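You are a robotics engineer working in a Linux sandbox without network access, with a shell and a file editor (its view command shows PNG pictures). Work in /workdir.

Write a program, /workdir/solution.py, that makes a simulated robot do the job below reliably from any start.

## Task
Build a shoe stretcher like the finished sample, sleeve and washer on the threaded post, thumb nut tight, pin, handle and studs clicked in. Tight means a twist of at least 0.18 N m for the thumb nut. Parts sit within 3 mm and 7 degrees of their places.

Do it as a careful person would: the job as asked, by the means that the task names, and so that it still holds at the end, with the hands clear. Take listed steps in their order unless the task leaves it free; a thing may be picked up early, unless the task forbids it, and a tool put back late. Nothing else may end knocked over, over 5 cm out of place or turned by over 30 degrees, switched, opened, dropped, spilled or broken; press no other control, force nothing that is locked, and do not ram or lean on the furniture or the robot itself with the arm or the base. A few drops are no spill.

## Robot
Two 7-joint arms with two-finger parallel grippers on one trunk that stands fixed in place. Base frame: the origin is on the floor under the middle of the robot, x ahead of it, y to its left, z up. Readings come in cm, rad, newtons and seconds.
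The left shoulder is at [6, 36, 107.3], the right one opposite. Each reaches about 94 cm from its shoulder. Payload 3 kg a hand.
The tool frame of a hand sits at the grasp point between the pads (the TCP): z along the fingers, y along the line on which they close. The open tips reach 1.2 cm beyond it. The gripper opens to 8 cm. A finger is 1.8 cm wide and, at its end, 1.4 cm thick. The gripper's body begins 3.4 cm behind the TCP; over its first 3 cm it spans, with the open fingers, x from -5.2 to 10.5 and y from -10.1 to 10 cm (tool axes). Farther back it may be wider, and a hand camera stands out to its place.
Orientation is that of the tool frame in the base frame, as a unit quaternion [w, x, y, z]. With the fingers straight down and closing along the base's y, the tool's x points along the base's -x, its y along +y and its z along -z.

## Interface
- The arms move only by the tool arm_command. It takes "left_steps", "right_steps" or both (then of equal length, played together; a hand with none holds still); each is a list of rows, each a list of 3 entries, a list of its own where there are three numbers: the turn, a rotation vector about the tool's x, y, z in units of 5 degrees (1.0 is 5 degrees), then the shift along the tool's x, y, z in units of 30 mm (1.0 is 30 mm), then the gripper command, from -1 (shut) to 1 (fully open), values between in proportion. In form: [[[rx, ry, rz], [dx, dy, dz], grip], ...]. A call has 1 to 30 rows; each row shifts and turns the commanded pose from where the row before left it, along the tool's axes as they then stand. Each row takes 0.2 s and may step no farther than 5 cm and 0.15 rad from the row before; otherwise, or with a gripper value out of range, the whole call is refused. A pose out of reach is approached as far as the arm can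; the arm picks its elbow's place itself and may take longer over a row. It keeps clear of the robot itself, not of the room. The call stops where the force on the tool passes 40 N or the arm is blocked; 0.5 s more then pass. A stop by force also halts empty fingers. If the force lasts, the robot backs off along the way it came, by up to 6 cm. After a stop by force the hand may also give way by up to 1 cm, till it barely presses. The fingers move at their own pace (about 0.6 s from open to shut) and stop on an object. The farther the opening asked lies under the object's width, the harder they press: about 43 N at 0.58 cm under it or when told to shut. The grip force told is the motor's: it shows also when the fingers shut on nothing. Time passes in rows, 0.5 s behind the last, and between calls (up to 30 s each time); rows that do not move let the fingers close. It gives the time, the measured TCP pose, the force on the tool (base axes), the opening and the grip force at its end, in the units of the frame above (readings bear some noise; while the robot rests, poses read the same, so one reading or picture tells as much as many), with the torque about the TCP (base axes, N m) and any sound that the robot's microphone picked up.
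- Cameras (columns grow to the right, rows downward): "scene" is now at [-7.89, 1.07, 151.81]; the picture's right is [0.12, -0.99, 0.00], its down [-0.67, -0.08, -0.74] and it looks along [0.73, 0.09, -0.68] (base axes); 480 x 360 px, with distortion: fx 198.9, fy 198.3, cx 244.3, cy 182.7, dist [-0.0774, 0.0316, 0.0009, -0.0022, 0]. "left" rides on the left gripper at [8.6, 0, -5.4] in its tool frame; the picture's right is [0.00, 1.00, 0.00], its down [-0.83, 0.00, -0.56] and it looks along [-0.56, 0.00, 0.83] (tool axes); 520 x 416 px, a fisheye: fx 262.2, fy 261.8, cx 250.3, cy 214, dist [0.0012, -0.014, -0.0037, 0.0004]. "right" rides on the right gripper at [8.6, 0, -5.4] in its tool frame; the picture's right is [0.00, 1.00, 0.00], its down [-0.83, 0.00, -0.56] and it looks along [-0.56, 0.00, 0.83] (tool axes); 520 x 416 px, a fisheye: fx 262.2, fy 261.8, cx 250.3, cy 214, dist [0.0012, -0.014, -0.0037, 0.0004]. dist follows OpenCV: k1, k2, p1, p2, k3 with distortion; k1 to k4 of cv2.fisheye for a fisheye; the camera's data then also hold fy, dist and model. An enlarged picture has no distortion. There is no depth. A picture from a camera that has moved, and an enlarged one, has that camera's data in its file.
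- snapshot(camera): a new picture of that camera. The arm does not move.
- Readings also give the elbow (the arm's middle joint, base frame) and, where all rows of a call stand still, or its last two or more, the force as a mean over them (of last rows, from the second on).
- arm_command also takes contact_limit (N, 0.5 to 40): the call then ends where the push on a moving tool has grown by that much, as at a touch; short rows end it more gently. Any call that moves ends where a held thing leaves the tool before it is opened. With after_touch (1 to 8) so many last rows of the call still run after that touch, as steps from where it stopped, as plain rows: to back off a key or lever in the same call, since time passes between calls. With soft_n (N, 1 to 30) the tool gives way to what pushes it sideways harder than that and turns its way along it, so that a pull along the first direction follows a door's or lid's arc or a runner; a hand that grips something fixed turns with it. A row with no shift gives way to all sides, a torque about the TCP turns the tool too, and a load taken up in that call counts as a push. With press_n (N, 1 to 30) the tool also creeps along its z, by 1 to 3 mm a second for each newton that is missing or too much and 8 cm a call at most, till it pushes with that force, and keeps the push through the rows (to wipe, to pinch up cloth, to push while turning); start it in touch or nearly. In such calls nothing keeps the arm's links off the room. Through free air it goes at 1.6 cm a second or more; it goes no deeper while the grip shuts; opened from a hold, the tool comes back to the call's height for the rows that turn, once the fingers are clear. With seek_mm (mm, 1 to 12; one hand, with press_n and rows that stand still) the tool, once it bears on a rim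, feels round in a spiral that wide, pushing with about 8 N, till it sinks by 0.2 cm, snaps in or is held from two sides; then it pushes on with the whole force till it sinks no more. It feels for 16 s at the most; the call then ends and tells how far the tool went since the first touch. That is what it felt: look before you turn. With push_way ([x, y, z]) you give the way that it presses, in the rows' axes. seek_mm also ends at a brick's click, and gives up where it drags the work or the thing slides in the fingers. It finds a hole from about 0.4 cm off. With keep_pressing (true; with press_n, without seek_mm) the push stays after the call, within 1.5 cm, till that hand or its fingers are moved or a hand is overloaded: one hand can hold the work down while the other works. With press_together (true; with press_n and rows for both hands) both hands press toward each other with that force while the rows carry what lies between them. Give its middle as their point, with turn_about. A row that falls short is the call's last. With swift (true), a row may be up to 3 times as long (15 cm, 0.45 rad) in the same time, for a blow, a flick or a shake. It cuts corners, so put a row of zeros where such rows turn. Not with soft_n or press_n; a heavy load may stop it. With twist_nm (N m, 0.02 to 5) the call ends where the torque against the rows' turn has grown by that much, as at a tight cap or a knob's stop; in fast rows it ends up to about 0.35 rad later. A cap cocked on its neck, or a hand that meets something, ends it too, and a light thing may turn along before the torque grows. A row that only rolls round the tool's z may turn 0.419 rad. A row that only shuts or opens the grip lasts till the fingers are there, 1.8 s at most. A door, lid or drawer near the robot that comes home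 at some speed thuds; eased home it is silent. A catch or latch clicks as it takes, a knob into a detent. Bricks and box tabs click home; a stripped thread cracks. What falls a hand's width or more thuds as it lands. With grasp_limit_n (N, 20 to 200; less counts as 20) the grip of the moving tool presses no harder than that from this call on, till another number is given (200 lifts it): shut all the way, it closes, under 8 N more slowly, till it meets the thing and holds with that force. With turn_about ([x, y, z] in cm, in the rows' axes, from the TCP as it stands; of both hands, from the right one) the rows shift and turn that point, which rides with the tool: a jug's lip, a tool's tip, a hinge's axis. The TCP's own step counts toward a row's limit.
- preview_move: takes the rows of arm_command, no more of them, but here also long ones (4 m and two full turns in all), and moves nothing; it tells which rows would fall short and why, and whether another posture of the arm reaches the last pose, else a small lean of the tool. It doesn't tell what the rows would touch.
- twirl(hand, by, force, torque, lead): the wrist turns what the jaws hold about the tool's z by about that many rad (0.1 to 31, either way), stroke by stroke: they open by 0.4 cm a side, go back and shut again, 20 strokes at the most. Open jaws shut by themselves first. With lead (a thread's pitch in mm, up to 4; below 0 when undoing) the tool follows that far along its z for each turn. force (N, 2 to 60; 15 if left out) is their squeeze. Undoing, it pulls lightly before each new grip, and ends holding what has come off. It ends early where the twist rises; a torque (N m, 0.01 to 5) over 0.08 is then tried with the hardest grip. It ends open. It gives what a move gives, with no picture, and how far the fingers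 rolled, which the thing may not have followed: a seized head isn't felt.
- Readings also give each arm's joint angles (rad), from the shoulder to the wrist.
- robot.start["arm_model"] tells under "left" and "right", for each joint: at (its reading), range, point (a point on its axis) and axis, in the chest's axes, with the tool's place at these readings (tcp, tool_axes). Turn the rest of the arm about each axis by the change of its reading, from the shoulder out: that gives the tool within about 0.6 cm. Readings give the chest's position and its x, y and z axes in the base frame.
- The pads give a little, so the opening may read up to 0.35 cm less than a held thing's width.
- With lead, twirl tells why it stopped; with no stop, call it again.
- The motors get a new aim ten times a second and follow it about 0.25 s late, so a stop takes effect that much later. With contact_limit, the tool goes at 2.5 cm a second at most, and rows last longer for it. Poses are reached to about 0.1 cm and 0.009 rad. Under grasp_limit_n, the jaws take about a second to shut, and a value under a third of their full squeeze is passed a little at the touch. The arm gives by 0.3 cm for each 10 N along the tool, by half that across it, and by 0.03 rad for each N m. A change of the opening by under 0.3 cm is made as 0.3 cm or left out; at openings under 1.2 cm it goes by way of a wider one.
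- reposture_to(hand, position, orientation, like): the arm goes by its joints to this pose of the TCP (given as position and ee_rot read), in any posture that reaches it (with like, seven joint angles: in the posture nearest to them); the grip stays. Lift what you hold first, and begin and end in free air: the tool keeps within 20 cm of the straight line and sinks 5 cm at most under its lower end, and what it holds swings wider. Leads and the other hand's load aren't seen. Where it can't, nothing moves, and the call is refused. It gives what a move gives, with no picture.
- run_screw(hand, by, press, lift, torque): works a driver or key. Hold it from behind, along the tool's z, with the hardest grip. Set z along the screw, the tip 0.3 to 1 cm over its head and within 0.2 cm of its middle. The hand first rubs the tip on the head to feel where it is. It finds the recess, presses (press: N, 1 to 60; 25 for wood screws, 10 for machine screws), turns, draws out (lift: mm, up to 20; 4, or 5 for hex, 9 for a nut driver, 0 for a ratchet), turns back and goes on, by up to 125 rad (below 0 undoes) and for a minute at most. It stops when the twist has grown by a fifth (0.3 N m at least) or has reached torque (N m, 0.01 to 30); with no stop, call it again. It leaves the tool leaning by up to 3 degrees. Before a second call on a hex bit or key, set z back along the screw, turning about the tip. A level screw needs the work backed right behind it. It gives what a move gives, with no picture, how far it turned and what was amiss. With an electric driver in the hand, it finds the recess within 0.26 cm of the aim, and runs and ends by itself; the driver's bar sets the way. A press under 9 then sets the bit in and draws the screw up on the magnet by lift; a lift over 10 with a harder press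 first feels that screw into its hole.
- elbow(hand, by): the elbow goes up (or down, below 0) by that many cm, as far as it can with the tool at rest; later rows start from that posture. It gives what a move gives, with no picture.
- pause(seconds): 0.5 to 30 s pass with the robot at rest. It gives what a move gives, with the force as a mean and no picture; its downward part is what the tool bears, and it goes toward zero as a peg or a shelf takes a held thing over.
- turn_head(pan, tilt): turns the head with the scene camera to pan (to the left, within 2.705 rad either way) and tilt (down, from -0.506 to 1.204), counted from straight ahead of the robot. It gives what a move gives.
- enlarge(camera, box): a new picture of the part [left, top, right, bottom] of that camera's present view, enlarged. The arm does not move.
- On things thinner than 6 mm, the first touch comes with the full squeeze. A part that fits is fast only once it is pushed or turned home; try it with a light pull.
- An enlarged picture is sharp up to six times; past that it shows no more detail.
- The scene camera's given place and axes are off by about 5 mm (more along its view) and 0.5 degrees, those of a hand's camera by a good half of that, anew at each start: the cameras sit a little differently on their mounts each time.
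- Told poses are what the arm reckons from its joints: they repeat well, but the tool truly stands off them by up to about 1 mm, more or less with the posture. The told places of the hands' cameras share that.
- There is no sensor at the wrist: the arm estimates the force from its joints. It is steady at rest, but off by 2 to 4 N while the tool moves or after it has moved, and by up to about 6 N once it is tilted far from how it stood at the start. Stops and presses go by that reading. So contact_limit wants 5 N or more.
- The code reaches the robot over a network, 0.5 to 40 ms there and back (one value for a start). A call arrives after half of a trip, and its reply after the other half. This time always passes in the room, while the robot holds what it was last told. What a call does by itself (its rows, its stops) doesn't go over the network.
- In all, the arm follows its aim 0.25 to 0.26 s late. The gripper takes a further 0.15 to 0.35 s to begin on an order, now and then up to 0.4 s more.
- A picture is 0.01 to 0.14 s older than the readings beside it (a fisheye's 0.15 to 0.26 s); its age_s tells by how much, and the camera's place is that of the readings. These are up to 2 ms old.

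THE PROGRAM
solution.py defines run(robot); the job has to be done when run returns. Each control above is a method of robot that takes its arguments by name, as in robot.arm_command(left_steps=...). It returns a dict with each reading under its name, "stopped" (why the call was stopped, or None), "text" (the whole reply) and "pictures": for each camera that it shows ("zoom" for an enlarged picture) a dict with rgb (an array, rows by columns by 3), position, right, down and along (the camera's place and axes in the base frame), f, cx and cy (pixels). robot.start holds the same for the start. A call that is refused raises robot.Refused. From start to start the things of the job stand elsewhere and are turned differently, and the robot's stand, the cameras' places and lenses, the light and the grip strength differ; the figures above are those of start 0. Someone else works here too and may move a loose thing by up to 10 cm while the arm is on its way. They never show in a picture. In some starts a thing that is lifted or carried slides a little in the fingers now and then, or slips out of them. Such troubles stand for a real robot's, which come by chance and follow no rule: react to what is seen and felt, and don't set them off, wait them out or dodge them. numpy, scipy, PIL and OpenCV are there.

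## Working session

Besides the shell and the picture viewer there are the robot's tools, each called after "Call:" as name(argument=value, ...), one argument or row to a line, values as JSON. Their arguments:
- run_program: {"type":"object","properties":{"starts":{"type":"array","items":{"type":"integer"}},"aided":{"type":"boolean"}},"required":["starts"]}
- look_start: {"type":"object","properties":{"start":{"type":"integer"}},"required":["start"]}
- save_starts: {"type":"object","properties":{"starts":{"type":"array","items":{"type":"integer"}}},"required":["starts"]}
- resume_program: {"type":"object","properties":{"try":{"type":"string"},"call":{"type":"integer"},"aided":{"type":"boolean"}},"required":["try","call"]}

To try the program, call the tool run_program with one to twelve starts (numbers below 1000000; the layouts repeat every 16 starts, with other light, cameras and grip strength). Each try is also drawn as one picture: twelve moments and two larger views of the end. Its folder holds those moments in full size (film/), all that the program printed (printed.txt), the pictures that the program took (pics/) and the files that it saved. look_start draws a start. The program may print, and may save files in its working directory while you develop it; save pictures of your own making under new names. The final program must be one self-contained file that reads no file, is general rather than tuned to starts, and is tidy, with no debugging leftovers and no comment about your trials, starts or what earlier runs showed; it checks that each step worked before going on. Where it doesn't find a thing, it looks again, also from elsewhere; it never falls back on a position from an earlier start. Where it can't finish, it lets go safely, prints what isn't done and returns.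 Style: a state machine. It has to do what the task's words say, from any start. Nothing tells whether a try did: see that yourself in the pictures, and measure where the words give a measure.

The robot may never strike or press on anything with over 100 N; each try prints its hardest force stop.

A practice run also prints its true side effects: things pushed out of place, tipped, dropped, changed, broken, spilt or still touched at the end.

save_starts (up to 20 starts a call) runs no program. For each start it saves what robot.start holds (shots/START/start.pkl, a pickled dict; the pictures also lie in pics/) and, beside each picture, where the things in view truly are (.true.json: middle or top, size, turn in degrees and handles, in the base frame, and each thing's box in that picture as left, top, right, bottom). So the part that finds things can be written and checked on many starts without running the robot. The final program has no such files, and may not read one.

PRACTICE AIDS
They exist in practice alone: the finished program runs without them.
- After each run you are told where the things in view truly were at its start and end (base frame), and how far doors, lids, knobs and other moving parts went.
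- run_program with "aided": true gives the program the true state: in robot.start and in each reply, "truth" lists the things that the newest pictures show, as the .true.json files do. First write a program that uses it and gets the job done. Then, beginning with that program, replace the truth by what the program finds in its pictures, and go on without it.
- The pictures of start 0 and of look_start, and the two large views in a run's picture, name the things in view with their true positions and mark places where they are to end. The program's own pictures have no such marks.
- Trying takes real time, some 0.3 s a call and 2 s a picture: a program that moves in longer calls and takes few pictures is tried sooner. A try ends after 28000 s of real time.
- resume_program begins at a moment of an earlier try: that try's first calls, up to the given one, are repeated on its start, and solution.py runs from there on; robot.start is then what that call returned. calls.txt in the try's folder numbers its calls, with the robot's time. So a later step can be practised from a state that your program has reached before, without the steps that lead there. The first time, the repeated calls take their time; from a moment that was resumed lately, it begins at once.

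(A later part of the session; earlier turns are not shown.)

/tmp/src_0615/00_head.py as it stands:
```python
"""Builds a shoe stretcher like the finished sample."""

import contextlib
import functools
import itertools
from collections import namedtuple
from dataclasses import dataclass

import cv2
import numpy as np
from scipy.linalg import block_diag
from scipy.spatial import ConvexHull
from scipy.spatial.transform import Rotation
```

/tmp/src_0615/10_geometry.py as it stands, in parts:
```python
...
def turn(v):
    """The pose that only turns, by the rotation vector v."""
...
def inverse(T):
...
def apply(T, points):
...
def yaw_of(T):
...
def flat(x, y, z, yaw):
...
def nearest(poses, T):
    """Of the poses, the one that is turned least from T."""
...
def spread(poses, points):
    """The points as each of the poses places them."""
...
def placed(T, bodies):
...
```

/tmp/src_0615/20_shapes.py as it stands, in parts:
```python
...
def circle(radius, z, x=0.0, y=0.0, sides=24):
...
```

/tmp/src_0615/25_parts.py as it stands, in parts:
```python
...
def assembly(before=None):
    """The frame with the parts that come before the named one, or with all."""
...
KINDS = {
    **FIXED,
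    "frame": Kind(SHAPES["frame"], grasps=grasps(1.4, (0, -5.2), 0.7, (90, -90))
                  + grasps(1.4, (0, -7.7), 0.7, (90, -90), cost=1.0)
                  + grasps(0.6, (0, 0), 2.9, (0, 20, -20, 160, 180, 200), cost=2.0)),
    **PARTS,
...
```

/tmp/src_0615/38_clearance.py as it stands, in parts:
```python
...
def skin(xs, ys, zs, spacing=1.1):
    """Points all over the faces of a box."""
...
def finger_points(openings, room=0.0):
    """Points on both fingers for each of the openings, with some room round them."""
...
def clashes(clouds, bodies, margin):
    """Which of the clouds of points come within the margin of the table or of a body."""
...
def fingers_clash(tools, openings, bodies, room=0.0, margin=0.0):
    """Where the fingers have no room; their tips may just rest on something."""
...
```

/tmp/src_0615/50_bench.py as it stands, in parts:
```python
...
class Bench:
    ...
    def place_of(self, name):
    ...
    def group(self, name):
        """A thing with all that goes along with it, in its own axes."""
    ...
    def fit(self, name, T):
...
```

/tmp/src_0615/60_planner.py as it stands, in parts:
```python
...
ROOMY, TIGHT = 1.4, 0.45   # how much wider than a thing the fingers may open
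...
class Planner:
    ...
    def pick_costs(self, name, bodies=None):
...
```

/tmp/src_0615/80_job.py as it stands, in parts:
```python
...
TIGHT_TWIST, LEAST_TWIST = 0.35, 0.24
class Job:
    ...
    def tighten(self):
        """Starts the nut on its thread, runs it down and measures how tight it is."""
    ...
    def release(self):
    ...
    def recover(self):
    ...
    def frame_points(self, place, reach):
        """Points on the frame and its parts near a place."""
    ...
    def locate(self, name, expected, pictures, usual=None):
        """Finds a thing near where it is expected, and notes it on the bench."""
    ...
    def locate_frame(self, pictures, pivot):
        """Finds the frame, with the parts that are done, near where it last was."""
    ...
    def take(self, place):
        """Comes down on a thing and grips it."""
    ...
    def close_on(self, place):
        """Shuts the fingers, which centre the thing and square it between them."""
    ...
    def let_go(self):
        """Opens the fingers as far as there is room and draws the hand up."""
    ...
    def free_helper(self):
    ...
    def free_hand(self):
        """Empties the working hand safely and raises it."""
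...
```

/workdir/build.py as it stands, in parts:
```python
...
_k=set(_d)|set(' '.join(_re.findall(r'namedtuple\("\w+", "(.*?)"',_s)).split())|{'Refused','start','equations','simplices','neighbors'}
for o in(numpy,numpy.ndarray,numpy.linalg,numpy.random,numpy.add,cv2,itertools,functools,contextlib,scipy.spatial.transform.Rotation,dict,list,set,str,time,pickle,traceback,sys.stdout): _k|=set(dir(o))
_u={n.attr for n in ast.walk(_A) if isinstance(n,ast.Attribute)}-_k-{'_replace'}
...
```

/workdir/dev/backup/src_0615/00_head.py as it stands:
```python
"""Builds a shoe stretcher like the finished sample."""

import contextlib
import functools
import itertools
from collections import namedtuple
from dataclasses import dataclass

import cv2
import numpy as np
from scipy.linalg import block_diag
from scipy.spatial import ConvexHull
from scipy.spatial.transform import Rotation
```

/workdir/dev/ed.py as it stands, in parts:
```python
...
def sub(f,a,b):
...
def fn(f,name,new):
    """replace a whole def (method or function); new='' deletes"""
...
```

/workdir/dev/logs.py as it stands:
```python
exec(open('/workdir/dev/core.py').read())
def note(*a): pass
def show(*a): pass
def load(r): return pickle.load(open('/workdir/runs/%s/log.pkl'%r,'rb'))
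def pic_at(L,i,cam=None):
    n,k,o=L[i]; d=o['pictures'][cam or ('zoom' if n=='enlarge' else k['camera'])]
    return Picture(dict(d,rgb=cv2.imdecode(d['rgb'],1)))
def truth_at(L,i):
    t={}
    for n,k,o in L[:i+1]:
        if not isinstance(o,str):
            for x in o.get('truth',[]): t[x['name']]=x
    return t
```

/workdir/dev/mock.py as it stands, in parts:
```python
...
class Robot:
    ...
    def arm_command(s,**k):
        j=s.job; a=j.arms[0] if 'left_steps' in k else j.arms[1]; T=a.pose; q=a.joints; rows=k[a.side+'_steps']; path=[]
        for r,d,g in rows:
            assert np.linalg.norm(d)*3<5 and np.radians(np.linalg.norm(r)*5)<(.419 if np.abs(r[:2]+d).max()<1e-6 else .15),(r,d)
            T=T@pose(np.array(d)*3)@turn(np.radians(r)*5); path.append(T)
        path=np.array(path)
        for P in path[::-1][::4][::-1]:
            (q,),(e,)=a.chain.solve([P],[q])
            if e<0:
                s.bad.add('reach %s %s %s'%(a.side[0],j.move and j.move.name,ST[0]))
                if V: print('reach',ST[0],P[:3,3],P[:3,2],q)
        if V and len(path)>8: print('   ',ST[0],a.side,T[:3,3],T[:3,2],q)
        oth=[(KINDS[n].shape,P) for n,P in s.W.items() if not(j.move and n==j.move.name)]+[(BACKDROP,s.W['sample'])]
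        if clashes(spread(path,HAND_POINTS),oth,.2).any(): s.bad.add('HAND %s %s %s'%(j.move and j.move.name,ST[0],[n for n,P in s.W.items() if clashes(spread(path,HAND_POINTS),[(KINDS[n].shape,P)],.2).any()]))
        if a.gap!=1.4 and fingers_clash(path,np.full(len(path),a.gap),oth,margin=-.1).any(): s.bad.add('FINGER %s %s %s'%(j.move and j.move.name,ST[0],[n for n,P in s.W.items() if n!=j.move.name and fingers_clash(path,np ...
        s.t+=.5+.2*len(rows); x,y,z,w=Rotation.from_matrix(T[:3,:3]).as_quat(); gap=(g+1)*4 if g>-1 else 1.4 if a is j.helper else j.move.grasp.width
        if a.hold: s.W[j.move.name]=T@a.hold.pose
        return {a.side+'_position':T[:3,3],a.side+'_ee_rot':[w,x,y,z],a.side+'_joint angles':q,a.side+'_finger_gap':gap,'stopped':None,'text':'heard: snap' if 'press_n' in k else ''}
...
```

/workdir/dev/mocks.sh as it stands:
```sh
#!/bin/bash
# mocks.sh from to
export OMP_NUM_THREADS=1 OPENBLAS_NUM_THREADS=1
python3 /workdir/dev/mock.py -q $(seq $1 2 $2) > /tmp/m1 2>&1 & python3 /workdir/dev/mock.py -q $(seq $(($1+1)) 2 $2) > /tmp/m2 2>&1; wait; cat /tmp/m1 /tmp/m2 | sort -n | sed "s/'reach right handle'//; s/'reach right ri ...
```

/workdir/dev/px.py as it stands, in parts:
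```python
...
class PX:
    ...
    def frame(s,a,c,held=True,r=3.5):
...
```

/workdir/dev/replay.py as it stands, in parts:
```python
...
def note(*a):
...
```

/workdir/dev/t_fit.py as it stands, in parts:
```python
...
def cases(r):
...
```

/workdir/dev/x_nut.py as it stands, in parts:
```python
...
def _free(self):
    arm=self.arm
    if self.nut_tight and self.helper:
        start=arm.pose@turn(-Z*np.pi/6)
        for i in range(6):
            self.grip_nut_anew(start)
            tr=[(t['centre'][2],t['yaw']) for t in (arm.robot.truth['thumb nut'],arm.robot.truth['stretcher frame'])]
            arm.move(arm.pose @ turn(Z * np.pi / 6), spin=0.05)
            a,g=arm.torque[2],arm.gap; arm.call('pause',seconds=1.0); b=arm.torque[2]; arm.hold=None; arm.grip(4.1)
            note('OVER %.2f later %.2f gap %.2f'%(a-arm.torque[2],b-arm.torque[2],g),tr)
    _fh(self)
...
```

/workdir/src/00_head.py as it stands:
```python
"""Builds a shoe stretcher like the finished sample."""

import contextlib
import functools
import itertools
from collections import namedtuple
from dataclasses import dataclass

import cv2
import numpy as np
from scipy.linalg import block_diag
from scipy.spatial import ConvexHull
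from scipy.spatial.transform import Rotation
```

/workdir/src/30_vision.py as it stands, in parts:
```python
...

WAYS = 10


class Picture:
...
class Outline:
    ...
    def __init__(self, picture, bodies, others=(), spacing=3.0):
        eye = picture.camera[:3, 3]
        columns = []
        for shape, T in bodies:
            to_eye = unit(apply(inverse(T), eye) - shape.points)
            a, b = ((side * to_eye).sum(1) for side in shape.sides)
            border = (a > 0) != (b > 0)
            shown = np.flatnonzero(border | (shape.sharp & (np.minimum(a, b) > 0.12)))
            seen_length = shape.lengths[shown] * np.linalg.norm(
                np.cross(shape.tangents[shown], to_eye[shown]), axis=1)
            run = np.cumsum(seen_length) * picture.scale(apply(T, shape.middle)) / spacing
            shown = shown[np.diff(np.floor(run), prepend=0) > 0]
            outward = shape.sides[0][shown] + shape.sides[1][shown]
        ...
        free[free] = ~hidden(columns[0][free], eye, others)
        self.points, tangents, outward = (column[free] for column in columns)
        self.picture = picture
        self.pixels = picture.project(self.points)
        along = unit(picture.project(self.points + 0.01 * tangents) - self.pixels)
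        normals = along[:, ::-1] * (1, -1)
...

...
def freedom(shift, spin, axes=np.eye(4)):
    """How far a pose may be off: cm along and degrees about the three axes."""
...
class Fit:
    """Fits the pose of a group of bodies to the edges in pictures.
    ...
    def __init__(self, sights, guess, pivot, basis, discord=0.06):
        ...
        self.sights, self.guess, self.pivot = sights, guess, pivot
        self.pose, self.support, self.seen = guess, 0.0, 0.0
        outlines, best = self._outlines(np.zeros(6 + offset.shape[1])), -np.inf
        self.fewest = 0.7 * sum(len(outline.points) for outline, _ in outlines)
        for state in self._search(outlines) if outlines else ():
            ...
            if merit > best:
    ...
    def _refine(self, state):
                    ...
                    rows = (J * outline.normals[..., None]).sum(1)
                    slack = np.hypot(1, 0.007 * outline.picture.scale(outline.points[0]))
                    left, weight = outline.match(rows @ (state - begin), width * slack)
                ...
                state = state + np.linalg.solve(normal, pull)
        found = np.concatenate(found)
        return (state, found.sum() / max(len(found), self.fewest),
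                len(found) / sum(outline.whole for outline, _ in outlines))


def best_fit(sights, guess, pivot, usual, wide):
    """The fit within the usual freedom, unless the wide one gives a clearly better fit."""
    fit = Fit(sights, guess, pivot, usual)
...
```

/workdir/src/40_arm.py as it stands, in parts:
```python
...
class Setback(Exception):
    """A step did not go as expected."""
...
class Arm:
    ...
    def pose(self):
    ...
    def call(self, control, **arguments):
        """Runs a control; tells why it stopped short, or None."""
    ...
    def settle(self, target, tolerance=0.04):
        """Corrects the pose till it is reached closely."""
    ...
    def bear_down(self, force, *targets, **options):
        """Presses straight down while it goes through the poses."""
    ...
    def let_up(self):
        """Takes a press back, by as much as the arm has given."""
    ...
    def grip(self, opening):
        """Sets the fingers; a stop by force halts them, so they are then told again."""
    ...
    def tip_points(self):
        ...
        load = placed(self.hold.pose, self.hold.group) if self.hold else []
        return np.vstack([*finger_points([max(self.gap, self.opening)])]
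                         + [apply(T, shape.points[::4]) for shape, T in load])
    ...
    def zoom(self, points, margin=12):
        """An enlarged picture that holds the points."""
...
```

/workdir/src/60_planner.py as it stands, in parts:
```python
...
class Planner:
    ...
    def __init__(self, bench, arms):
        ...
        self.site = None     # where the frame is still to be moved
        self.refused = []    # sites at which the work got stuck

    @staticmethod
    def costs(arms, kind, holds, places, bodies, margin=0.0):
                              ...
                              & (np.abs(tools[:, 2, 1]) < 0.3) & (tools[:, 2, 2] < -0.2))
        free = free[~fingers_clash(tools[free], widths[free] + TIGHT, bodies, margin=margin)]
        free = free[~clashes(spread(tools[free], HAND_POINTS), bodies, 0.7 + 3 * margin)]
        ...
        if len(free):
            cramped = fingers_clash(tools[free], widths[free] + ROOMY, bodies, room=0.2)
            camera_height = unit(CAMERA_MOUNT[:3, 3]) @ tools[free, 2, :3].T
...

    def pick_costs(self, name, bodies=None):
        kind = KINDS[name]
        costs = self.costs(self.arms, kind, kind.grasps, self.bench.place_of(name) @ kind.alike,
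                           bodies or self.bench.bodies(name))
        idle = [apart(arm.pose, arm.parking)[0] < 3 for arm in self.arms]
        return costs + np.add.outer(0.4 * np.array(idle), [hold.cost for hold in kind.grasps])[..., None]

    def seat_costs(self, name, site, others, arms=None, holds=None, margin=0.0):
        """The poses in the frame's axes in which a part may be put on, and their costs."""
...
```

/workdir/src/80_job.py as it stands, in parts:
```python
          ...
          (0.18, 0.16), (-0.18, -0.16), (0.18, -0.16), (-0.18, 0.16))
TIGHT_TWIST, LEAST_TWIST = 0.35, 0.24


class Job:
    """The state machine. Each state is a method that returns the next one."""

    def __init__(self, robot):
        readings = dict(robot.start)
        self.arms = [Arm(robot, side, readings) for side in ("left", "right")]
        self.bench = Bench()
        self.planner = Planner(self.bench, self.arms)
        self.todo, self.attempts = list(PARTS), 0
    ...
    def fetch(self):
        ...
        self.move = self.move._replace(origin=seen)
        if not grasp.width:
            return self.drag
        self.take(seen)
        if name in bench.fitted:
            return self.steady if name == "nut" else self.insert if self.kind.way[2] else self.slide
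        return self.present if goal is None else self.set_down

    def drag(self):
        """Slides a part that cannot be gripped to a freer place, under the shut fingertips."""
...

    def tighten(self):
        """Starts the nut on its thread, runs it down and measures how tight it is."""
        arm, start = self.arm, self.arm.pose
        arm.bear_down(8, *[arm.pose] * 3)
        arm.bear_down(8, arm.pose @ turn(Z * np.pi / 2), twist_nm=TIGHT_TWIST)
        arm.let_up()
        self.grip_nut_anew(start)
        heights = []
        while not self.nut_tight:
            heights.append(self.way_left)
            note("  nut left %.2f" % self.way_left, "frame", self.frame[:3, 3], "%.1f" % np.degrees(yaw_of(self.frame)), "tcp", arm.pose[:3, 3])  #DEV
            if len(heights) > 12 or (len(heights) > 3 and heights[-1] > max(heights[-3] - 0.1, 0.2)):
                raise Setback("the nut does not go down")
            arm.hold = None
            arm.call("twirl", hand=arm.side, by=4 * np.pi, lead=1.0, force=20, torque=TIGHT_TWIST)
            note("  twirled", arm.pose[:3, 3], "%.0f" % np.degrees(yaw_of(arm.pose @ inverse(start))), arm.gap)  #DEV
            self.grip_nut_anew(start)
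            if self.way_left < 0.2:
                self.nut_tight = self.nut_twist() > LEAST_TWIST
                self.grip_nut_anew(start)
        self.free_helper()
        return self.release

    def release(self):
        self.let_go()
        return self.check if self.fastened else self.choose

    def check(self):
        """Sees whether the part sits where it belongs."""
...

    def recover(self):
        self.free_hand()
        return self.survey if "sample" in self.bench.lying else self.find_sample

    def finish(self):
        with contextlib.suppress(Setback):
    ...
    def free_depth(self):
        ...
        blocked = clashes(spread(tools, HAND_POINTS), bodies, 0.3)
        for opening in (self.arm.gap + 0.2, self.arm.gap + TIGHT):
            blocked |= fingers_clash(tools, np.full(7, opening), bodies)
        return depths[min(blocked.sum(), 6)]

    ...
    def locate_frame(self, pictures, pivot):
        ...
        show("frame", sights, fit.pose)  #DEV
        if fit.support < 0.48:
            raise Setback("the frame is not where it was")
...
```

View /workdir/pics/m.png

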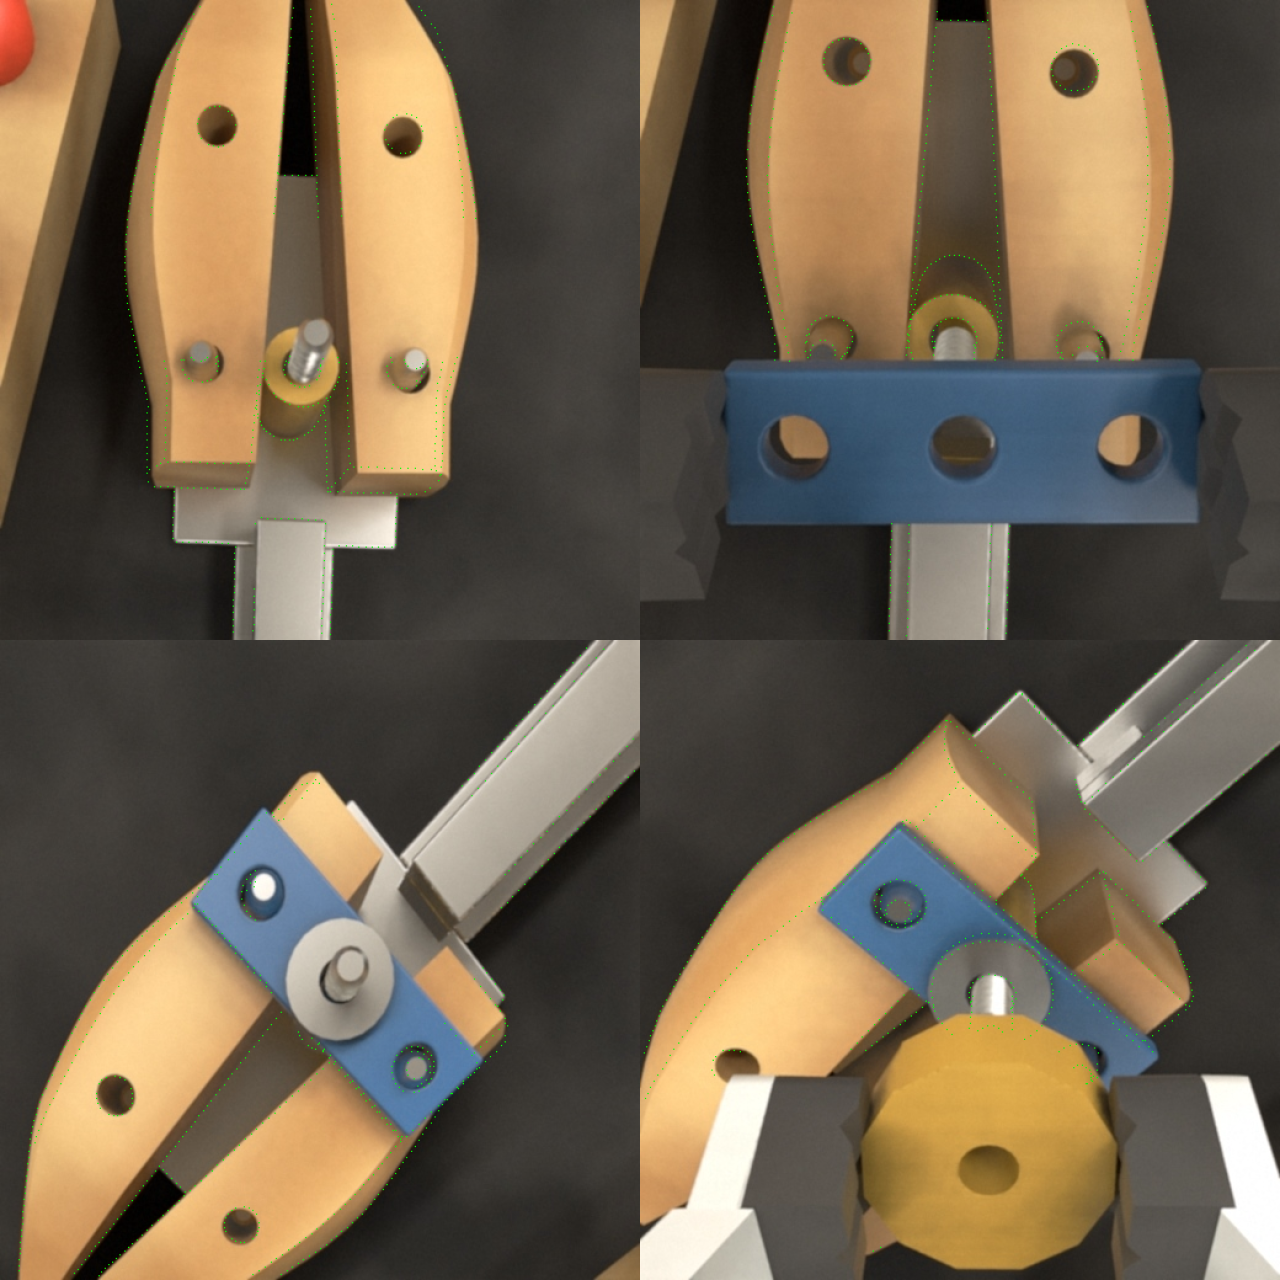

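```bash
cd /workdir && python3 - <<'E'
exec(open('dev/ed.py').read())
sub(V,'''np.hypot(1, 0.007 * outline.picture''','''np.hypot(1, self.play * outline.picture''')
sub(V,'''        self.pose, self.support, self.seen = guess, 0.0, 0.0
''','''        self.pose, self.support, self.seen = guess, 0.0, 0.0
        self.play = LOOSE_PLAY if any(len(bodies) > 1 for _, bodies, _ in sights) else RIGID_PLAY
''')
sub(V,'''WAYS = 10
''','''WAYS = 10
RIGID_PLAY, LOOSE_PLAY = 0.007, 0.025   # how far edges stray in one body, and among parts put together
''')
E
cat > /tmp/v.py <<'E'
import sys; R=sys.argv[1:]; sys.argv=['x']
__name__='x'
exec(open('/workdir/dev/t_fit.py').read())
rg=np.random.default_rng(1)
for r in R:
  for i,st,part,see,f,pics,W,done in cases(r):
    if not see and part!='sleeve':
        T=W['frame'].copy(); T[2,3]=76; oth=[(KINDS[n].shape,P) for n,P in W.items() if n not in done+['frame']]
        sights=[(p,assembly(part),p.hand+oth) for p in pics]; piv=apply(T,KINDS[part].seat); basis=freedom((.25,.25,.1),(.15,.15,1.5)); out=[]
        a=rg.uniform(0,6.3,2); bad=[pose(d*np.array([np.cos(x),np.sin(x),0])) for d,x in zip((2,5),a)]
        for LOOSE_PLAY in(.007,.02,.035):
            F=Fit(sights,T,piv,basis); e=apply(F.pose@inverse(T),piv)-piv
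            out.append('%.2f [%5.2f %5.2f %5.2f]'%(F.support,*e)+' bad '+' '.join('%.2f'%Fit(sights,B@T,apply(B,piv),basis).support for B in bad))
        print('%4d %-10s | '%(i,part)+' | '.join(out),flush=True)
E
(python3 /tmp/v.py 024_start13 024_start8 > /tmp/a.txt &  python3 /tmp/v.py 024_start0 > /tmp/b.txt; wait); cat /tmp/a.txt /tmp/b.txt
```

```text
  93 right toe  | 0.81 [ 0.07 -0.07 -0.19] bad 0.22 0.62 | 0.84 [ 0.07 -0.07 -0.18] bad 0.25 0.61 | 0.88 [ 0.08 -0.06 -0.16] bad 0.26 0.64
 118 left toe   | 0.73 [ 0.09 -0.06 -0.11] bad 0.52 0.10 | 0.76 [ 0.09 -0.06 -0.11] bad 0.54 0.11 | 0.86 [ 0.06 -0.04 -0.10] bad 0.57 0.12
 142 bridge     | 0.68 [ 0.08  0.03 -0.01] bad 0.29 0.10 | 0.76 [ 0.08  0.03 -0.01] bad 0.32 0.12 | 0.86 [ 0.09  0.03 -0.01] bad 0.36 0.15
 170 washer     | 0.81 [-0.09  0.04 -0.10] bad 0.24 0.09 | 0.87 [-0.10  0.04 -0.10] bad 0.27 0.11 | 0.93 [-0.10  0.04 -0.10] bad 0.29 0.14
 200 nut        | 0.76 [-0.02 -0.03  0.02] bad 0.11 0.08 | 0.83 [-0.02 -0.03  0.01] bad 0.16 0.11 | 0.89 [-0.02 -0.03  0.01] bad 0.17 0.14
 238 nut        | 0.79 [ 0.04  0.01 -0.04] bad 0.22 0.12 | 0.83 [ 0.04  0.01 -0.04] bad 0.25 0.12 | 0.88 [ 0.04  0.01 -0.04] bad 0.29 0.14
 464 heel       | 0.85 [-0.04 -0.02  0.01] bad 0.51 0.21 | 0.88 [-0.03  0.02 -0.01] bad 0.54 0.22 | 0.92 [-0.03  0.05 -0.02] bad 0.58 0.22
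 489 pin        | 0.79 [ 0.06 -0.01  0.04] bad 0.33 0.17 | 0.81 [ 0.06 -0.02  0.05] bad 0.37 0.21 | 0.84 [ 0.06 -0.02  0.05] bad 0.40 0.24
 520 handle     | 0.66 [-0.12 -0.11 -0.01] bad 0.22 0.10 | 0.73 [-0.11 -0.11 -0.01] bad 0.26 0.11 | 0.85 [-0.10 -0.10 -0.02] bad 0.32 0.16
 543 handle     | 0.78 [-0.10  0.02  0.05] bad 0.27 0.18 | 0.85 [-0.09  0.02  0.05] bad 0.32 0.21 | 0.90 [-0.08  0.01  0.04] bad 0.39 0.28
 582 right stud | 0.70 [-0.10  0.09 -0.06] bad 0.22 0.16 | 0.75 [-0.10  0.09 -0.06] bad 0.23 0.18 | 0.82 [-0.10  0.09 -0.06] bad 0.27 0.22
 612 left stud  | 0.68 [-0.03  0.09 -0.07] bad 0.13 0.17 | 0.70 [-0.03  0.09 -0.07] bad 0.14 0.17 | 0.75 [-0.04  0.09 -0.07] bad 0.19 0.19
  92 right toe  | 0.79 [-0.04 -0.09 -0.02] bad 0.27 0.20 | 0.84 [-0.04 -0.09 -0.02] bad 0.32 0.23 | 0.93 [-0.04 -0.09 -0.03] bad 0.38 0.28
 153 left toe   | 0.74 [ 0.07 -0.17  0.06] bad 0.19 0.30 | 0.78 [ 0.06 -0.17  0.06] bad 0.22 0.36 | 0.80 [ 0.06 -0.16  0.04] bad 0.26 0.38
 182 bridge     | 0.49 [-0.02 -0.07 -0.27] bad 0.14 0.09 | 0.55 [-0.03 -0.07 -0.29] bad 0.16 0.09 | 0.65 [-0.03 -0.07 -0.30] bad 0.20 0.13
 211 washer     | 0.66 [-0.03 -0.07 -0.26] bad 0.17 0.10 | 0.71 [-0.03 -0.08 -0.26] bad 0.19 0.11 | 0.78 [-0.03 -0.08 -0.26] bad 0.24 0.13
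 238 nut        | 0.57 [-0.03 -0.07 -0.25] bad 0.15 0.14 | 0.61 [-0.04 -0.05 -0.26] bad 0.17 0.17 | 0.73 [-0.04 -0.04 -0.27] bad 0.21 0.22
 253 nut        | 0.71 [ 0.02 -0.01  0.09] bad 0.15 0.15 | 0.77 [ 0.02 -0.01  0.09] bad 0.15 0.16 | 0.83 [ 0.01 -0.01  0.09] bad 0.17 0.20
 103 right toe  | 0.83 [ 0.04  0.08 -0.09] bad 0.21 0.21 | 0.86 [ 0.04  0.08 -0.09] bad 0.25 0.23 | 0.91 [ 0.04  0.07 -0.08] bad 0.29 0.26
 130 left toe   | 0.79 [ 0.03  0.13 -0.06] bad 0.34 0.17 | 0.85 [ 0.03  0.12 -0.06] bad 0.38 0.20 | 0.93 [ 0.03  0.13 -0.05] bad 0.45 0.22
 157 bridge     | 0.64 [-0.05  0.12 -0.14] bad 0.34 0.15 | 0.74 [-0.05  0.12 -0.14] bad 0.38 0.18 | 0.84 [-0.06  0.12 -0.13] bad 0.42 0.21
 186 washer     | 0.55 [ 0.03  0.09 -0.13] bad 0.22 0.15 | 0.64 [ 0.03  0.09 -0.12] bad 0.24 0.17 | 0.75 [ 0.02  0.08 -0.12] bad 0.27 0.21
 214 nut        | 0.67 [ 0.11  0.00 -0.03] bad 0.17 0.15 | 0.73 [ 0.11  0.00 -0.03] bad 0.21 0.17 | 0.82 [ 0.11  0.00 -0.03] bad 0.24 0.19
 229 nut        | 0.70 [ 0.07  0.12 -0.08] bad 0.26 0.16 | 0.74 [ 0.07  0.12 -0.08] bad 0.29 0.17 | 0.80 [ 0.07  0.12 -0.08] bad 0.32 0.19
 491 nut        | 0.73 [-0.06  0.06  0.02] bad 0.73 0.17 | 0.80 [-0.06  0.05  0.02] bad 0.80 0.19 | 0.87 [-0.05  0.05  0.02] bad 0.87 0.26
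 768 nut        | 0.71 [-0.06  0.06  0.03] bad 0.28 0.20 | 0.75 [-0.06  0.06  0.03] bad 0.30 0.21 | 0.81 [-0.06  0.05  0.03] bad 0.32 0.25
1034 heel       | 0.84 [-0.10  0.09 -0.10] bad 0.56 0.19 | 0.88 [-0.10  0.09 -0.10] bad 0.58 0.23 | 0.91 [-0.10  0.09 -0.10] bad 0.61 0.28
1061 pin        | 0.88 [-0.02  0.13 -0.05] bad 0.38 0.19 | 0.91 [-0.02  0.13 -0.05] bad 0.39 0.20 | 0.92 [-0.02  0.13 -0.05] bad 0.37 0.24
1130 handle     | 0.69 [-0.02  0.02 -0.01] bad 0.24 0.16 | 0.83 [ 0.00  0.01 -0.02] bad 0.33 0.22 | 0.94 [ 0.00  0.00 -0.02] bad 0.41 0.28
1144 handle     | 0.81 [-0.19  0.03 -0.06] bad 0.20 0.20 | 0.82 [-0.20  0.03 -0.05] bad 0.19 0.21 | 0.84 [-0.20  0.03 -0.05] bad 0.23 0.24
1176 right stud | 0.61 [-0.02  0.13 -0.08] bad 0.17 0.17 | 0.67 [-0.02  0.13 -0.08] bad 0.21 0.20 | 0.75 [-0.02  0.13 -0.09] bad 0.25 0.24
1227 left stud  | 0.68 [ 0.10  0.19 -0.08] bad 0.17 0.16 | 0.73 [ 0.10  0.19 -0.09] bad 0.21 0.18 | 0.79 [ 0.10  0.18 -0.09] bad 0.25 0.23
```

```bash
cd /workdir && python3 - <<'E'
exec(open('dev/ed.py').read())
sub(V,'0.007, 0.025','0.007, 0.035')
sub(V,'''        found = np.concatenate(found)
        return (state, found.sum() / max(len(found), self.fewest),
                len(found) / sum(outline.whole for outline, _ in outlines))
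''','''        found = np.concatenate(found)
        runs = (np.vstack([outline.tangents for outline, _ in outlines]) @ circle(1, 0, sides=12).T) ** 4
        weakest = ((found @ runs + 1) / (runs.sum(0) + 1)).min()
        self.dbg = getattr(self, "dbg", []) + [(found.sum() / max(len(found), self.fewest), weakest)]  #DEV
        return (state, min(found.sum() / max(len(found), self.fewest), weakest + 0.25),
                len(found) / sum(outline.whole for outline, _ in outlines))
''')
sub(V,'self.points, tangents, outward = (column[free]','self.points, self.tangents, outward = (column[free]')
sub(V,'self.points + 0.01 * tangents','self.points + 0.01 * self.tangents')
E
cat > /tmp/v.py <<'E'
import sys; R=sys.argv[1:]; sys.argv=['x']
__name__='x'
exec(open('/workdir/dev/t_fit.py').read())
rg=np.random.default_rng(1)
for r in R:
  for i,st,part,see,f,pics,W,done in cases(r):
    if not see and part in('sleeve','right toe','left toe','heel','bridge','pin','handle','left stud'):
        T=W['frame'].copy(); T[2,3]=76; oth=[(KINDS[n].shape,P) for n,P in W.items() if n not in done+['frame']]
        sights=[(p,assembly(part),p.hand+oth) for p in pics]; piv=apply(T,KINDS[part].seat); basis=freedom((.25,.25,.1),(.15,.15,1.5)); out=[]
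        for d in(0,-5,-3,3,5):
            B=T@pose(Y*d); F=Fit(sights,B,apply(B,KINDS[part].seat),basis)
            out.append('%.2f/%.2f'%max(getattr(F,'dbg',[(0,0)])))
        print('%4d %-10s | '%(i,part)+' | '.join(out),flush=True)
E
(python3 /tmp/v.py 024_start13 024_start8 > /tmp/a.txt &  python3 /tmp/v.py 024_start0 024_start2 > /tmp/b.txt; wait); cat /tmp/a.txt /tmp/b.txt
```

```text
  65 sleeve     | 0.95/0.95 | 0.32/0.29 | 0.34/0.10 | 0.40/0.18 | 0.36/0.17
  93 right toe  | 0.88/0.85 | 0.38/0.38 | 0.32/0.09 | 0.43/0.22 | 0.40/0.16
 118 left toe   | 0.86/0.76 | 0.26/0.23 | 0.30/0.13 | 0.55/0.15 | 0.37/0.23
 142 bridge     | 0.86/0.81 | 0.22/0.18 | 0.25/0.13 | 0.32/0.14 | 0.23/0.08
 464 heel       | 0.92/0.89 | 0.44/0.35 | 0.40/0.25 | 0.56/0.22 | 0.58/0.38
 489 pin        | 0.84/0.80 | 0.24/0.19 | 0.27/0.12 | 0.22/0.17 | 0.27/0.27
 520 handle     | 0.85/0.77 | 0.21/0.17 | 0.24/0.22 | 0.30/0.18 | 0.28/0.23
 543 handle     | 0.90/0.89 | 0.22/0.20 | 0.23/0.24 | 0.34/0.35 | 0.27/0.06
 612 left stud  | 0.75/0.68 | 0.22/0.12 | 0.24/0.21 | 0.27/0.20 | 0.21/0.18
  61 sleeve     | 0.87/0.90 | 0.28/0.21 | 0.31/0.12 | 0.35/0.19 | 0.24/0.08
  92 right toe  | 0.93/0.90 | 0.35/0.27 | 0.37/0.18 | 0.46/0.16 | 0.36/0.22
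 153 left toe   | 0.80/0.67 | 0.33/0.30 | 0.33/0.14 | 0.47/0.16 | 0.38/0.19
 182 bridge     | 0.65/0.63 | 0.21/0.18 | 0.25/0.18 | 0.30/0.16 | 0.24/0.07
  73 sleeve     | 0.84/0.85 | 0.30/0.31 | 0.35/0.13 | 0.40/0.19 | 0.35/0.20
 103 right toe  | 0.91/0.84 | 0.31/0.31 | 0.43/0.31 | 0.57/0.41 | 0.48/0.21
 130 left toe   | 0.93/0.92 | 0.29/0.28 | 0.32/0.23 | 0.39/0.22 | 0.32/0.22
 157 bridge     | 0.84/0.84 | 0.24/0.16 | 0.32/0.23 | 0.42/0.31 | 0.38/0.23
1034 heel       | 0.91/0.90 | 0.55/0.33 | 0.58/0.24 | 0.70/0.29 | 0.75/0.52
1061 pin        | 0.92/0.92 | 0.24/0.23 | 0.32/0.18 | 0.26/0.20 | 0.28/0.29
1130 handle     | 0.94/0.91 | 0.28/0.27 | 0.24/0.23 | 0.36/0.35 | 0.38/0.36
1144 handle     | 0.84/0.80 | 0.22/0.21 | 0.23/0.20 | 0.26/0.19 | 0.31/0.22
1227 left stud  | 0.79/0.67 | 0.23/0.21 | 0.28/0.18 | 0.27/0.23 | 0.26/0.19
  58 sleeve     | 0.92/0.92 | 0.28/0.25 | 0.31/0.07 | 0.39/0.16 | 0.31/0.18
  88 right toe  | 0.92/0.88 | 0.36/0.35 | 0.34/0.14 | 0.48/0.24 | 0.36/0.19
 115 left toe   | 0.87/0.83 | 0.32/0.29 | 0.29/0.17 | 0.48/0.13 | 0.43/0.19
 142 bridge     | 0.84/0.85 | 0.23/0.17 | 0.27/0.12 | 0.40/0.21 | 0.33/0.13
 877 heel       | 0.96/0.96 | 0.56/0.25 | 0.56/0.18 | 0.73/0.22 | 0.75/0.40
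 904 pin        | 0.86/0.84 | 0.21/0.13 | 0.29/0.14 | 0.25/0.13 | 0.24/0.22
 937 handle     | 0.84/0.80 | 0.21/0.18 | 0.19/0.16 | 0.25/0.24 | 0.33/0.32
 996 left stud  | 0.76/0.72 | 0.24/0.14 | 0.23/0.20 | 0.24/0.18 | 0.20/0.19
```

```bash
cd /workdir && python3 - <<'E'
exec(open('dev/ed.py').read())
sub(V,'''        self.dbg = getattr(self, "dbg", []) + [(found.sum() / max(len(found), self.fewest), weakest)]  #DEV
''','')
sub(V,'''        found = np.concatenate(found)
        runs = (np.vstack([outline.tangents for outline, _ in outlines]) @ circle(1, 0, sides=12).T) ** 4
        weakest = ((found @ runs + 1) / (runs.sum(0) + 1)).min()
        return (state, min(found.sum() / max(len(found), self.fewest), weakest + 0.25),
                len(found) / sum(outline.whole for outline, _ in outlines))
''','''        return state, *self._judge([outline for outline, _ in outlines], np.concatenate(found))

    def _judge(self, outlines, found):
        """Support and share seen. Edges of every direction have to be found, or else
        a long thing would pass when it is shifted along itself."""
        runs = (np.vstack([outline.tangents for outline in outlines]) @ circle(1, 0, sides=12).T) ** 4
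        weakest = ((found @ runs + 1) / (runs.sum(0) + 1)).min()
        return (min(found.sum() / max(len(found), self.fewest), weakest + 0.12),
                len(found) / sum(outline.whole for outline in outlines))
''')
sub(J,'if fit.support < 0.48:','if fit.support < 0.56:')

# helper first, twirl-based tightness
sub(J,'''        if not grasp.width:
            return self.drag
        self.take(seen)
        if name in bench.fitted:
            return self.steady if name == "nut" else self.insert if self.kind.way[2] else self.slide
''','''        if not grasp.width:
            return self.drag
        if name == "nut" and name in bench.fitted:
            return self.steady
        self.take(seen)
        if name in bench.fitted:
            return self.insert if self.kind.way[2] else self.slide
''')
fn(J,'tighten','''    def tighten(self):
        """Starts the nut on its thread, runs it down, and turns it till it has held the twist three times."""
        arm, start = self.arm, self.arm.pose
        self.grip_nut(start)
        arm.bear_down(8, *[arm.pose] * 3)
        arm.bear_down(8, arm.pose @ turn(Z * np.pi / 2), twist_nm=TIGHT_TWIST)
        arm.let_up()
        self.grip_nut_anew(start)
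        heights, held = [self.way_left], 0
        while held < 3:
            if len(heights) > 14 or (len(heights) > 3 and heights[-1] > max(heights[-3] - 0.1, SEATED)):
                raise Setback("the nut does not get tight")
            turns, squeeze = (1, 45) if heights[-1] < SEATED / 2 else (2, 20)
            arm.hold = None
            stop = arm.call("twirl", hand=arm.side, by=2 * np.pi * turns, lead=PITCH_MM,
                            force=squeeze, torque=TIGHT_TWIST)
            self.grip_nut_anew(start)
            heights.append(self.way_left)
            held += heights[-1] < SEATED and twist_told(stop) >= LEAST_TWIST
            note("  twist %.2f nut left %.2f" % (twist_told(stop), self.way_left), "frame", self.frame[:3, 3], "%.1f" % np.degrees(yaw_of(self.frame)), "tcp", arm.pose[:3, 3])  #DEV
        self.nut_tight = True
        return self.release
''')
fn(J,'release','''    def release(self):
        self.let_go()
        self.free_helper()
        return self.check if self.fastened else self.choose
''')
fn(J,'nut_twist','')
fn(J,'grip_nut_anew','''    def grip_nut(self, start):
        """Sees how far down the nut is, and grips it by the two flats that suit the start pose."""
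        arm, grasp = self.arm, self.move.grasp
        pictures = [arm.zoom(self.frame_points(self.frame, 3.5))]
        self.locate_frame(pictures, self.frame[:3, 3])
        seen = self.locate("nut", self.frame @ self.bench.fitted["nut"], pictures,
                           freedom((0.03, 0.03, 0.2), (0.5, 0.5, 10)))
        level = flat(*seen[:2, 3], max(seen[2, 3], self.frame[2, 3] + self.kind.seat[2]), yaw_of(seen))
        place = nearest(level @ self.kind.alike, start @ inverse(grasp.tool))
        arm.settle(place @ grasp.tool, 0.06)
        self.close_on(place)

    def grip_nut_anew(self, start):
        """Opens, rolls the hand back to the start pose and grips the nut again."""
        arm, grasp = self.arm, self.move.grasp
        arm.hold = None
        arm.grip(grasp.width + ROOMY)
        felt = inverse(self.frame) @ arm.pose @ inverse(grasp.tool)
        self.bench.fit("nut", flat(0, 0, felt[2, 3], yaw_of(felt)))
        arm.move(pose((*start[:2, 3], arm.pose[2, 3] + 0.3), start[:3, :3]))
        self.grip_nut(start)
''')
sub(J,'''TIGHT_TWIST, LEAST_TWIST = 0.35, 0.24

''','''TIGHT_TWIST, LEAST_TWIST = 0.35, 0.24
PITCH_MM, SEATED = 1.0, 0.16


def twist_told(stop):
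    """The twist at which a twirl ended, from the reason that it gives."""
    if slipped := re.search(r"at about ([\\d.]+) N m", stop or ""):
        return float(slipped[1])
    return TIGHT_TWIST if "rose to the torque" in (stop or "") else 0.0

''')
sub('/workdir/src/00_head.py','import itertools\n','import itertools\nimport re\n')

# fingers sweep in to the closed width
fn(C,'finger_points','''def finger_points(openings, room=0.0, stroke=0.0):
    """Points on both fingers for each of the openings, with some room round them
    and with what the pads sweep as the opening narrows by the stroke."""
    pad = skin((-0.88 - room, 0.88 + room), (-stroke / 2, 1.45 + room), (-0.55, 1.18), 0.45)
    shank = skin((-1.05 - room, 1.05 + room), (0.8, 1.55 + room), (-3.4, -0.55), 0.55)
    shank[:, 1] += np.interp(shank[:, 2], (-2, -0.55), (1.25, 0))
    finger = np.vstack([pad, shank]) + np.multiply.outer(openings, Y / 2)[:, None]
    return np.hstack([finger, finger * (1, -1, 1)])
''')
fn(C,'fingers_clash','''def fingers_clash(tools, openings, bodies, margin=0.0, **extent):
    """Where the fingers have no room; their tips may just rest on something."""
    return clashes(spread(tools, finger_points(openings, **extent)) + Z * 0.08, bodies, margin)
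''')
sub(PL,'bodies, margin=margin)]','bodies, margin, stroke=TIGHT)]')
sub(PL,'bodies, room=0.2)','bodies, room=0.2, stroke=ROOMY)')
sub(PL,'''    def pick_costs(self, name, bodies=None):
        kind = KINDS[name]
        costs = self.costs(self.arms, kind, kind.grasps, self.bench.place_of(name) @ kind.alike,
                           bodies or self.bench.bodies(name))
''','''    def pick_costs(self, name, bodies=None):
        kind, place = KINDS[name], self.bench.place_of(name)
        bodies = bodies or self.bench.bodies(name) + placed(place, self.bench.group(name)[1:])
        costs = self.costs(self.arms, kind, kind.grasps, place @ kind.alike, bodies)
        tools = place @ kind.alike @ np.array([hold.tool for hold in kind.grasps])[:, None]
        for move in self.failed:
            costs += 1.5 * (np.abs(tools - move.origin @ move.grasp.tool).max((2, 3)) < 0.4)
''')
sub(PL,'''        self.refused = []    # sites at which the work got stuck
''','''        self.refused = []    # sites at which the work got stuck
        self.failed = []     # moves that went wrong
''')
sub(J,'''    def recover(self):
        self.free_hand()
''','''    def recover(self):
        if self.move:
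            self.planner.failed.append(self.move)
        self.free_hand()
''')
E
python3 build.py dev; python3 dev/replay.py 024_start8 024_start0 024_start2 ; grep -n "stroke\|fingers_clash" src/*.py | head -20
```

```text
2254 lines
UNKNOWN ATTR {'search'}
unused ['swing', 'anchors']
024_start8 sample .90, sample .00, peg block .00, frame .00, right toe .97, left toe .98, heel .96, bridge .94, rest block .00, right stud .00, left stud .00, handle .89, nut .98, sleeve .99, pin .89, washer .94, ('plan', 'sleeve', 'right')
024_start0 sample .91, sample .99, peg block .98, frame .92, right toe .98, left toe .00, heel .94, bridge .96, rest block .95, right stud .00, left stud .00, handle .80, nut .94, sleeve .97, pin .90, washer .84, ('plan', 'sleeve', 'left')
024_start2 sample .95, sample .01, peg block .98, frame .01, right toe .00, left toe .98, heel .99, bridge .92, rest block .99, right stud .00, left stud .00, handle .88, nut .98, sleeve .98, pin .92, washer .84, ('plan', 'sleeve', 'left')
src/38_clearance.py:19:def finger_points(openings, room=0.0, stroke=0.0):
src/38_clearance.py:21:    and with what the pads sweep as the opening narrows by the stroke."""
src/38_clearance.py:22:    pad = skin((-0.88 - room, 0.88 + room), (-stroke / 2, 1.45 + room), (-0.55, 1.18), 0.45)
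src/38_clearance.py:49:def fingers_clash(tools, openings, bodies, margin=0.0, **extent):
src/60_planner.py:56:        free = free[~fingers_clash(tools[free], widths[free] + TIGHT, bodies, margin, stroke=TIGHT)]
src/60_planner.py:60:            cramped = fingers_clash(tools[free], widths[free] + ROOMY, bodies, room=0.2, stroke=ROOMY)
src/80_job.py:315:            blocked |= fingers_clash(tools, np.full(7, opening), bodies)
src/80_job.py:321:        blocked = fingers_clash(np.array([raised(tool, 0.15)] * 4), openings + 0.3,
```

```bash
cd /workdir && python3 - <<'E'
exec(open('dev/ed.py').read())
sub(J,'''arm.move(pose((*start[:2, 3], arm.pose[2, 3] + 0.3), start[:3, :3]))''','''arm.move(pose(arm.pose[:3, 3] + Z * 0.3, start[:3, :3]))''')
sub('/workdir/build.py',"traceback,sys.stdout)","traceback,sys.stdout,_re)")
sub(J,'''        for opening in (self.arm.gap + 0.2, self.arm.gap + TIGHT):
            blocked |= fingers_clash(tools, np.full(7, opening), bodies)
''','''        blocked |= fingers_clash(tools, np.full(7, self.arm.gap + TIGHT), bodies, stroke=TIGHT - 0.2)
''')
E
grep -n "tcp" runs/024_start13/notes.txt | cut -c1-120; grep -n "twirled" runs/024_start13/notes.txt runs/024_start2/notes.txt | cut -c1-120 | head -12
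for f in runs/02*/notes.txt; do awk -v f=$f '/plan /{p=$0} /left the fingers|leaves|slipped/{print f, p, "::", $0}' $f; done | cut -c1-220; python3 build.py dev; sh dev/mocks.sh 0 15
```

```text
145:[262 333s]   nut left 0.53 frame [74.87  9.44 76.01] -5.0 tcp [74.98  9.46 81.89]
151:[272 392s]   nut left 0.32 frame [74.84  9.51 76.02] -4.9 tcp [74.84  9.45 81.66]
161:[290 461s]   nut left 0.13 frame [74.85  9.5  76.01] -4.9 tcp [74.86  9.37 81.44]
172:[307 526s]   nut left 0.00 frame [74.9   9.51 76.  ] -5.2 tcp [74.94  9.42 81.27]
182:[325 572s]   nut left 0.00 frame [74.9   9.52 76.  ] -5.2 tcp [74.97  9.46 81.28]
192:[343 632s]   nut left 0.00 frame [74.93  9.48 76.01] -5.4 tcp [74.97  9.39 81.27]
202:[358 683s]   nut left 0.00 frame [74.84  9.54 76.02] -5.8 tcp [74.89  9.47 81.35]
runs/024_start13/notes.txt:147:[263 383s]   twirled [74.82  9.35 81.8 ] -3 4.15
runs/024_start13/notes.txt:153:[273 442s]   twirled [74.78  9.31 81.53] -11 4.15
runs/024_start13/notes.txt:163:[291 511s]   twirled [74.85  9.4  81.33] -83 4.15
runs/024_start13/notes.txt:174:[308 554s]   twirled [74.92  9.42 81.29] -1 4.15
runs/024_start13/notes.txt:184:[326 612s]   twirled [74.99  9.41 81.39] 36 4.11
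runs/024_start13/notes.txt:194:[344 665s]   twirled [74.93  9.43 81.26] 83 4.15
runs/024_start13/notes.txt:204:[359 719s]   twirled [74.94  9.45 81.38] 36 4.15
runs/024_start2/notes.txt:156:[266 377s]   twirled [66.39  5.9  81.79] 7 4.16
runs/024_start2/notes.txt:162:[273 434s]   twirled [66.36  5.86 81.55] 14 4.16
runs/024_start2/notes.txt:172:[292 506s]   twirled [66.41  5.9  81.36] -145 4.16
runs/024_start2/notes.txt:183:[311 562s]   twirled [66.46  5.86 81.34] 69 4.16
runs/024_start2/notes.txt:194:[329 609s]   twirled [66.66  5.98 81.4 ] 10 4.18
runs/020_start7/notes.txt [84 49s] plan sleeve left grasp 0 cost 0.0 to None :: [98 85s] SETBACK the part left the fingers
runs/021_start1/notes.txt [158 172s] plan bridge right grasp 0 cost 0.2 to None :: [169 185s] SETBACK the part left the fingers
runs/021_start7/notes.txt [255 275s] plan nut left grasp 0 cost 0.6 to None :: [270 300s] SETBACK the part left the fingers
runs/022_start14/notes.txt [45 25s] plan sleeve right grasp 4 cost 1.7 to None :: [61 60s] SETBACK the part left the fingers
runs/022_start7/notes.txt [232 232s] plan nut right grasp 1 cost 1.7 to None :: [246 254s] SETBACK the part left the fingers
runs/024_start6/notes.txt [55 26s] plan left toe left grasp 4 cost 0 to [ 64.77 -15.63  76.  ] :: [68 70s] SETBACK the part left the fingers
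2253 lines
unused ['anchors', 'swing']
0 ok 349s cpu 14  23.2 heel:R10>66,-10 handl:R16>70,-16
1 ok 308s cpu 13  14.9 handl:R13>63,-32
2 ok 301s cpu 17  58.6 heel:R0>58,-25
3 ok 341s cpu 20  323.5 frame:R1>72,3 handl:R15>62,17
4 ok 347s cpu 23  320.1 frame:R0>64,2 handl:L9>62,18
5 ok 305s cpu 15  23.2 handl:L13>47,-16
6 ok 401s cpu 23  1220.2 Ltoe:L4>65,-16 frame:L67>72,24 handl:R7>78,-7
7 ok 335s cpu 12  15.0 handl:R13>67,13
8 ok 331s cpu 19  15.3 handl:R34>80,-26
9 ok 361s cpu 13  25.2 handl:R43>69,-24
10 ok 320s cpu 12  10.6 heel:R8>55,-31
11 ok 336s cpu 21  317.2 nut:R0>62,-14 frame:L7>57,14 handl:R31>56,-15
12 ok 311s cpu 13  16.8 handl:R19>58,-33
13 ok 318s cpu 16  23.8 handl:R22>74,-20
14 ok 310s cpu 13  21.9 handl:R16>64,-16
15 ok 320s cpu 25  315.8 frame:L42>60,7 handl:R7>58,-25
```

```bash
cd /workdir && python3 build.py dev && python3 dev/replay.py 024_start8
```

```text
2253 lines
unused ['anchors', 'swing']
024_start8 sample .90, sample .00, peg block .00, frame .00, right toe .97, left toe .98, heel .96, bridge .94, rest block .00, right stud .00, left stud .00, handle .89, nut .98, sleeve .99, pin .89, washer .94, ('plan', 'sleeve', 'right')
```

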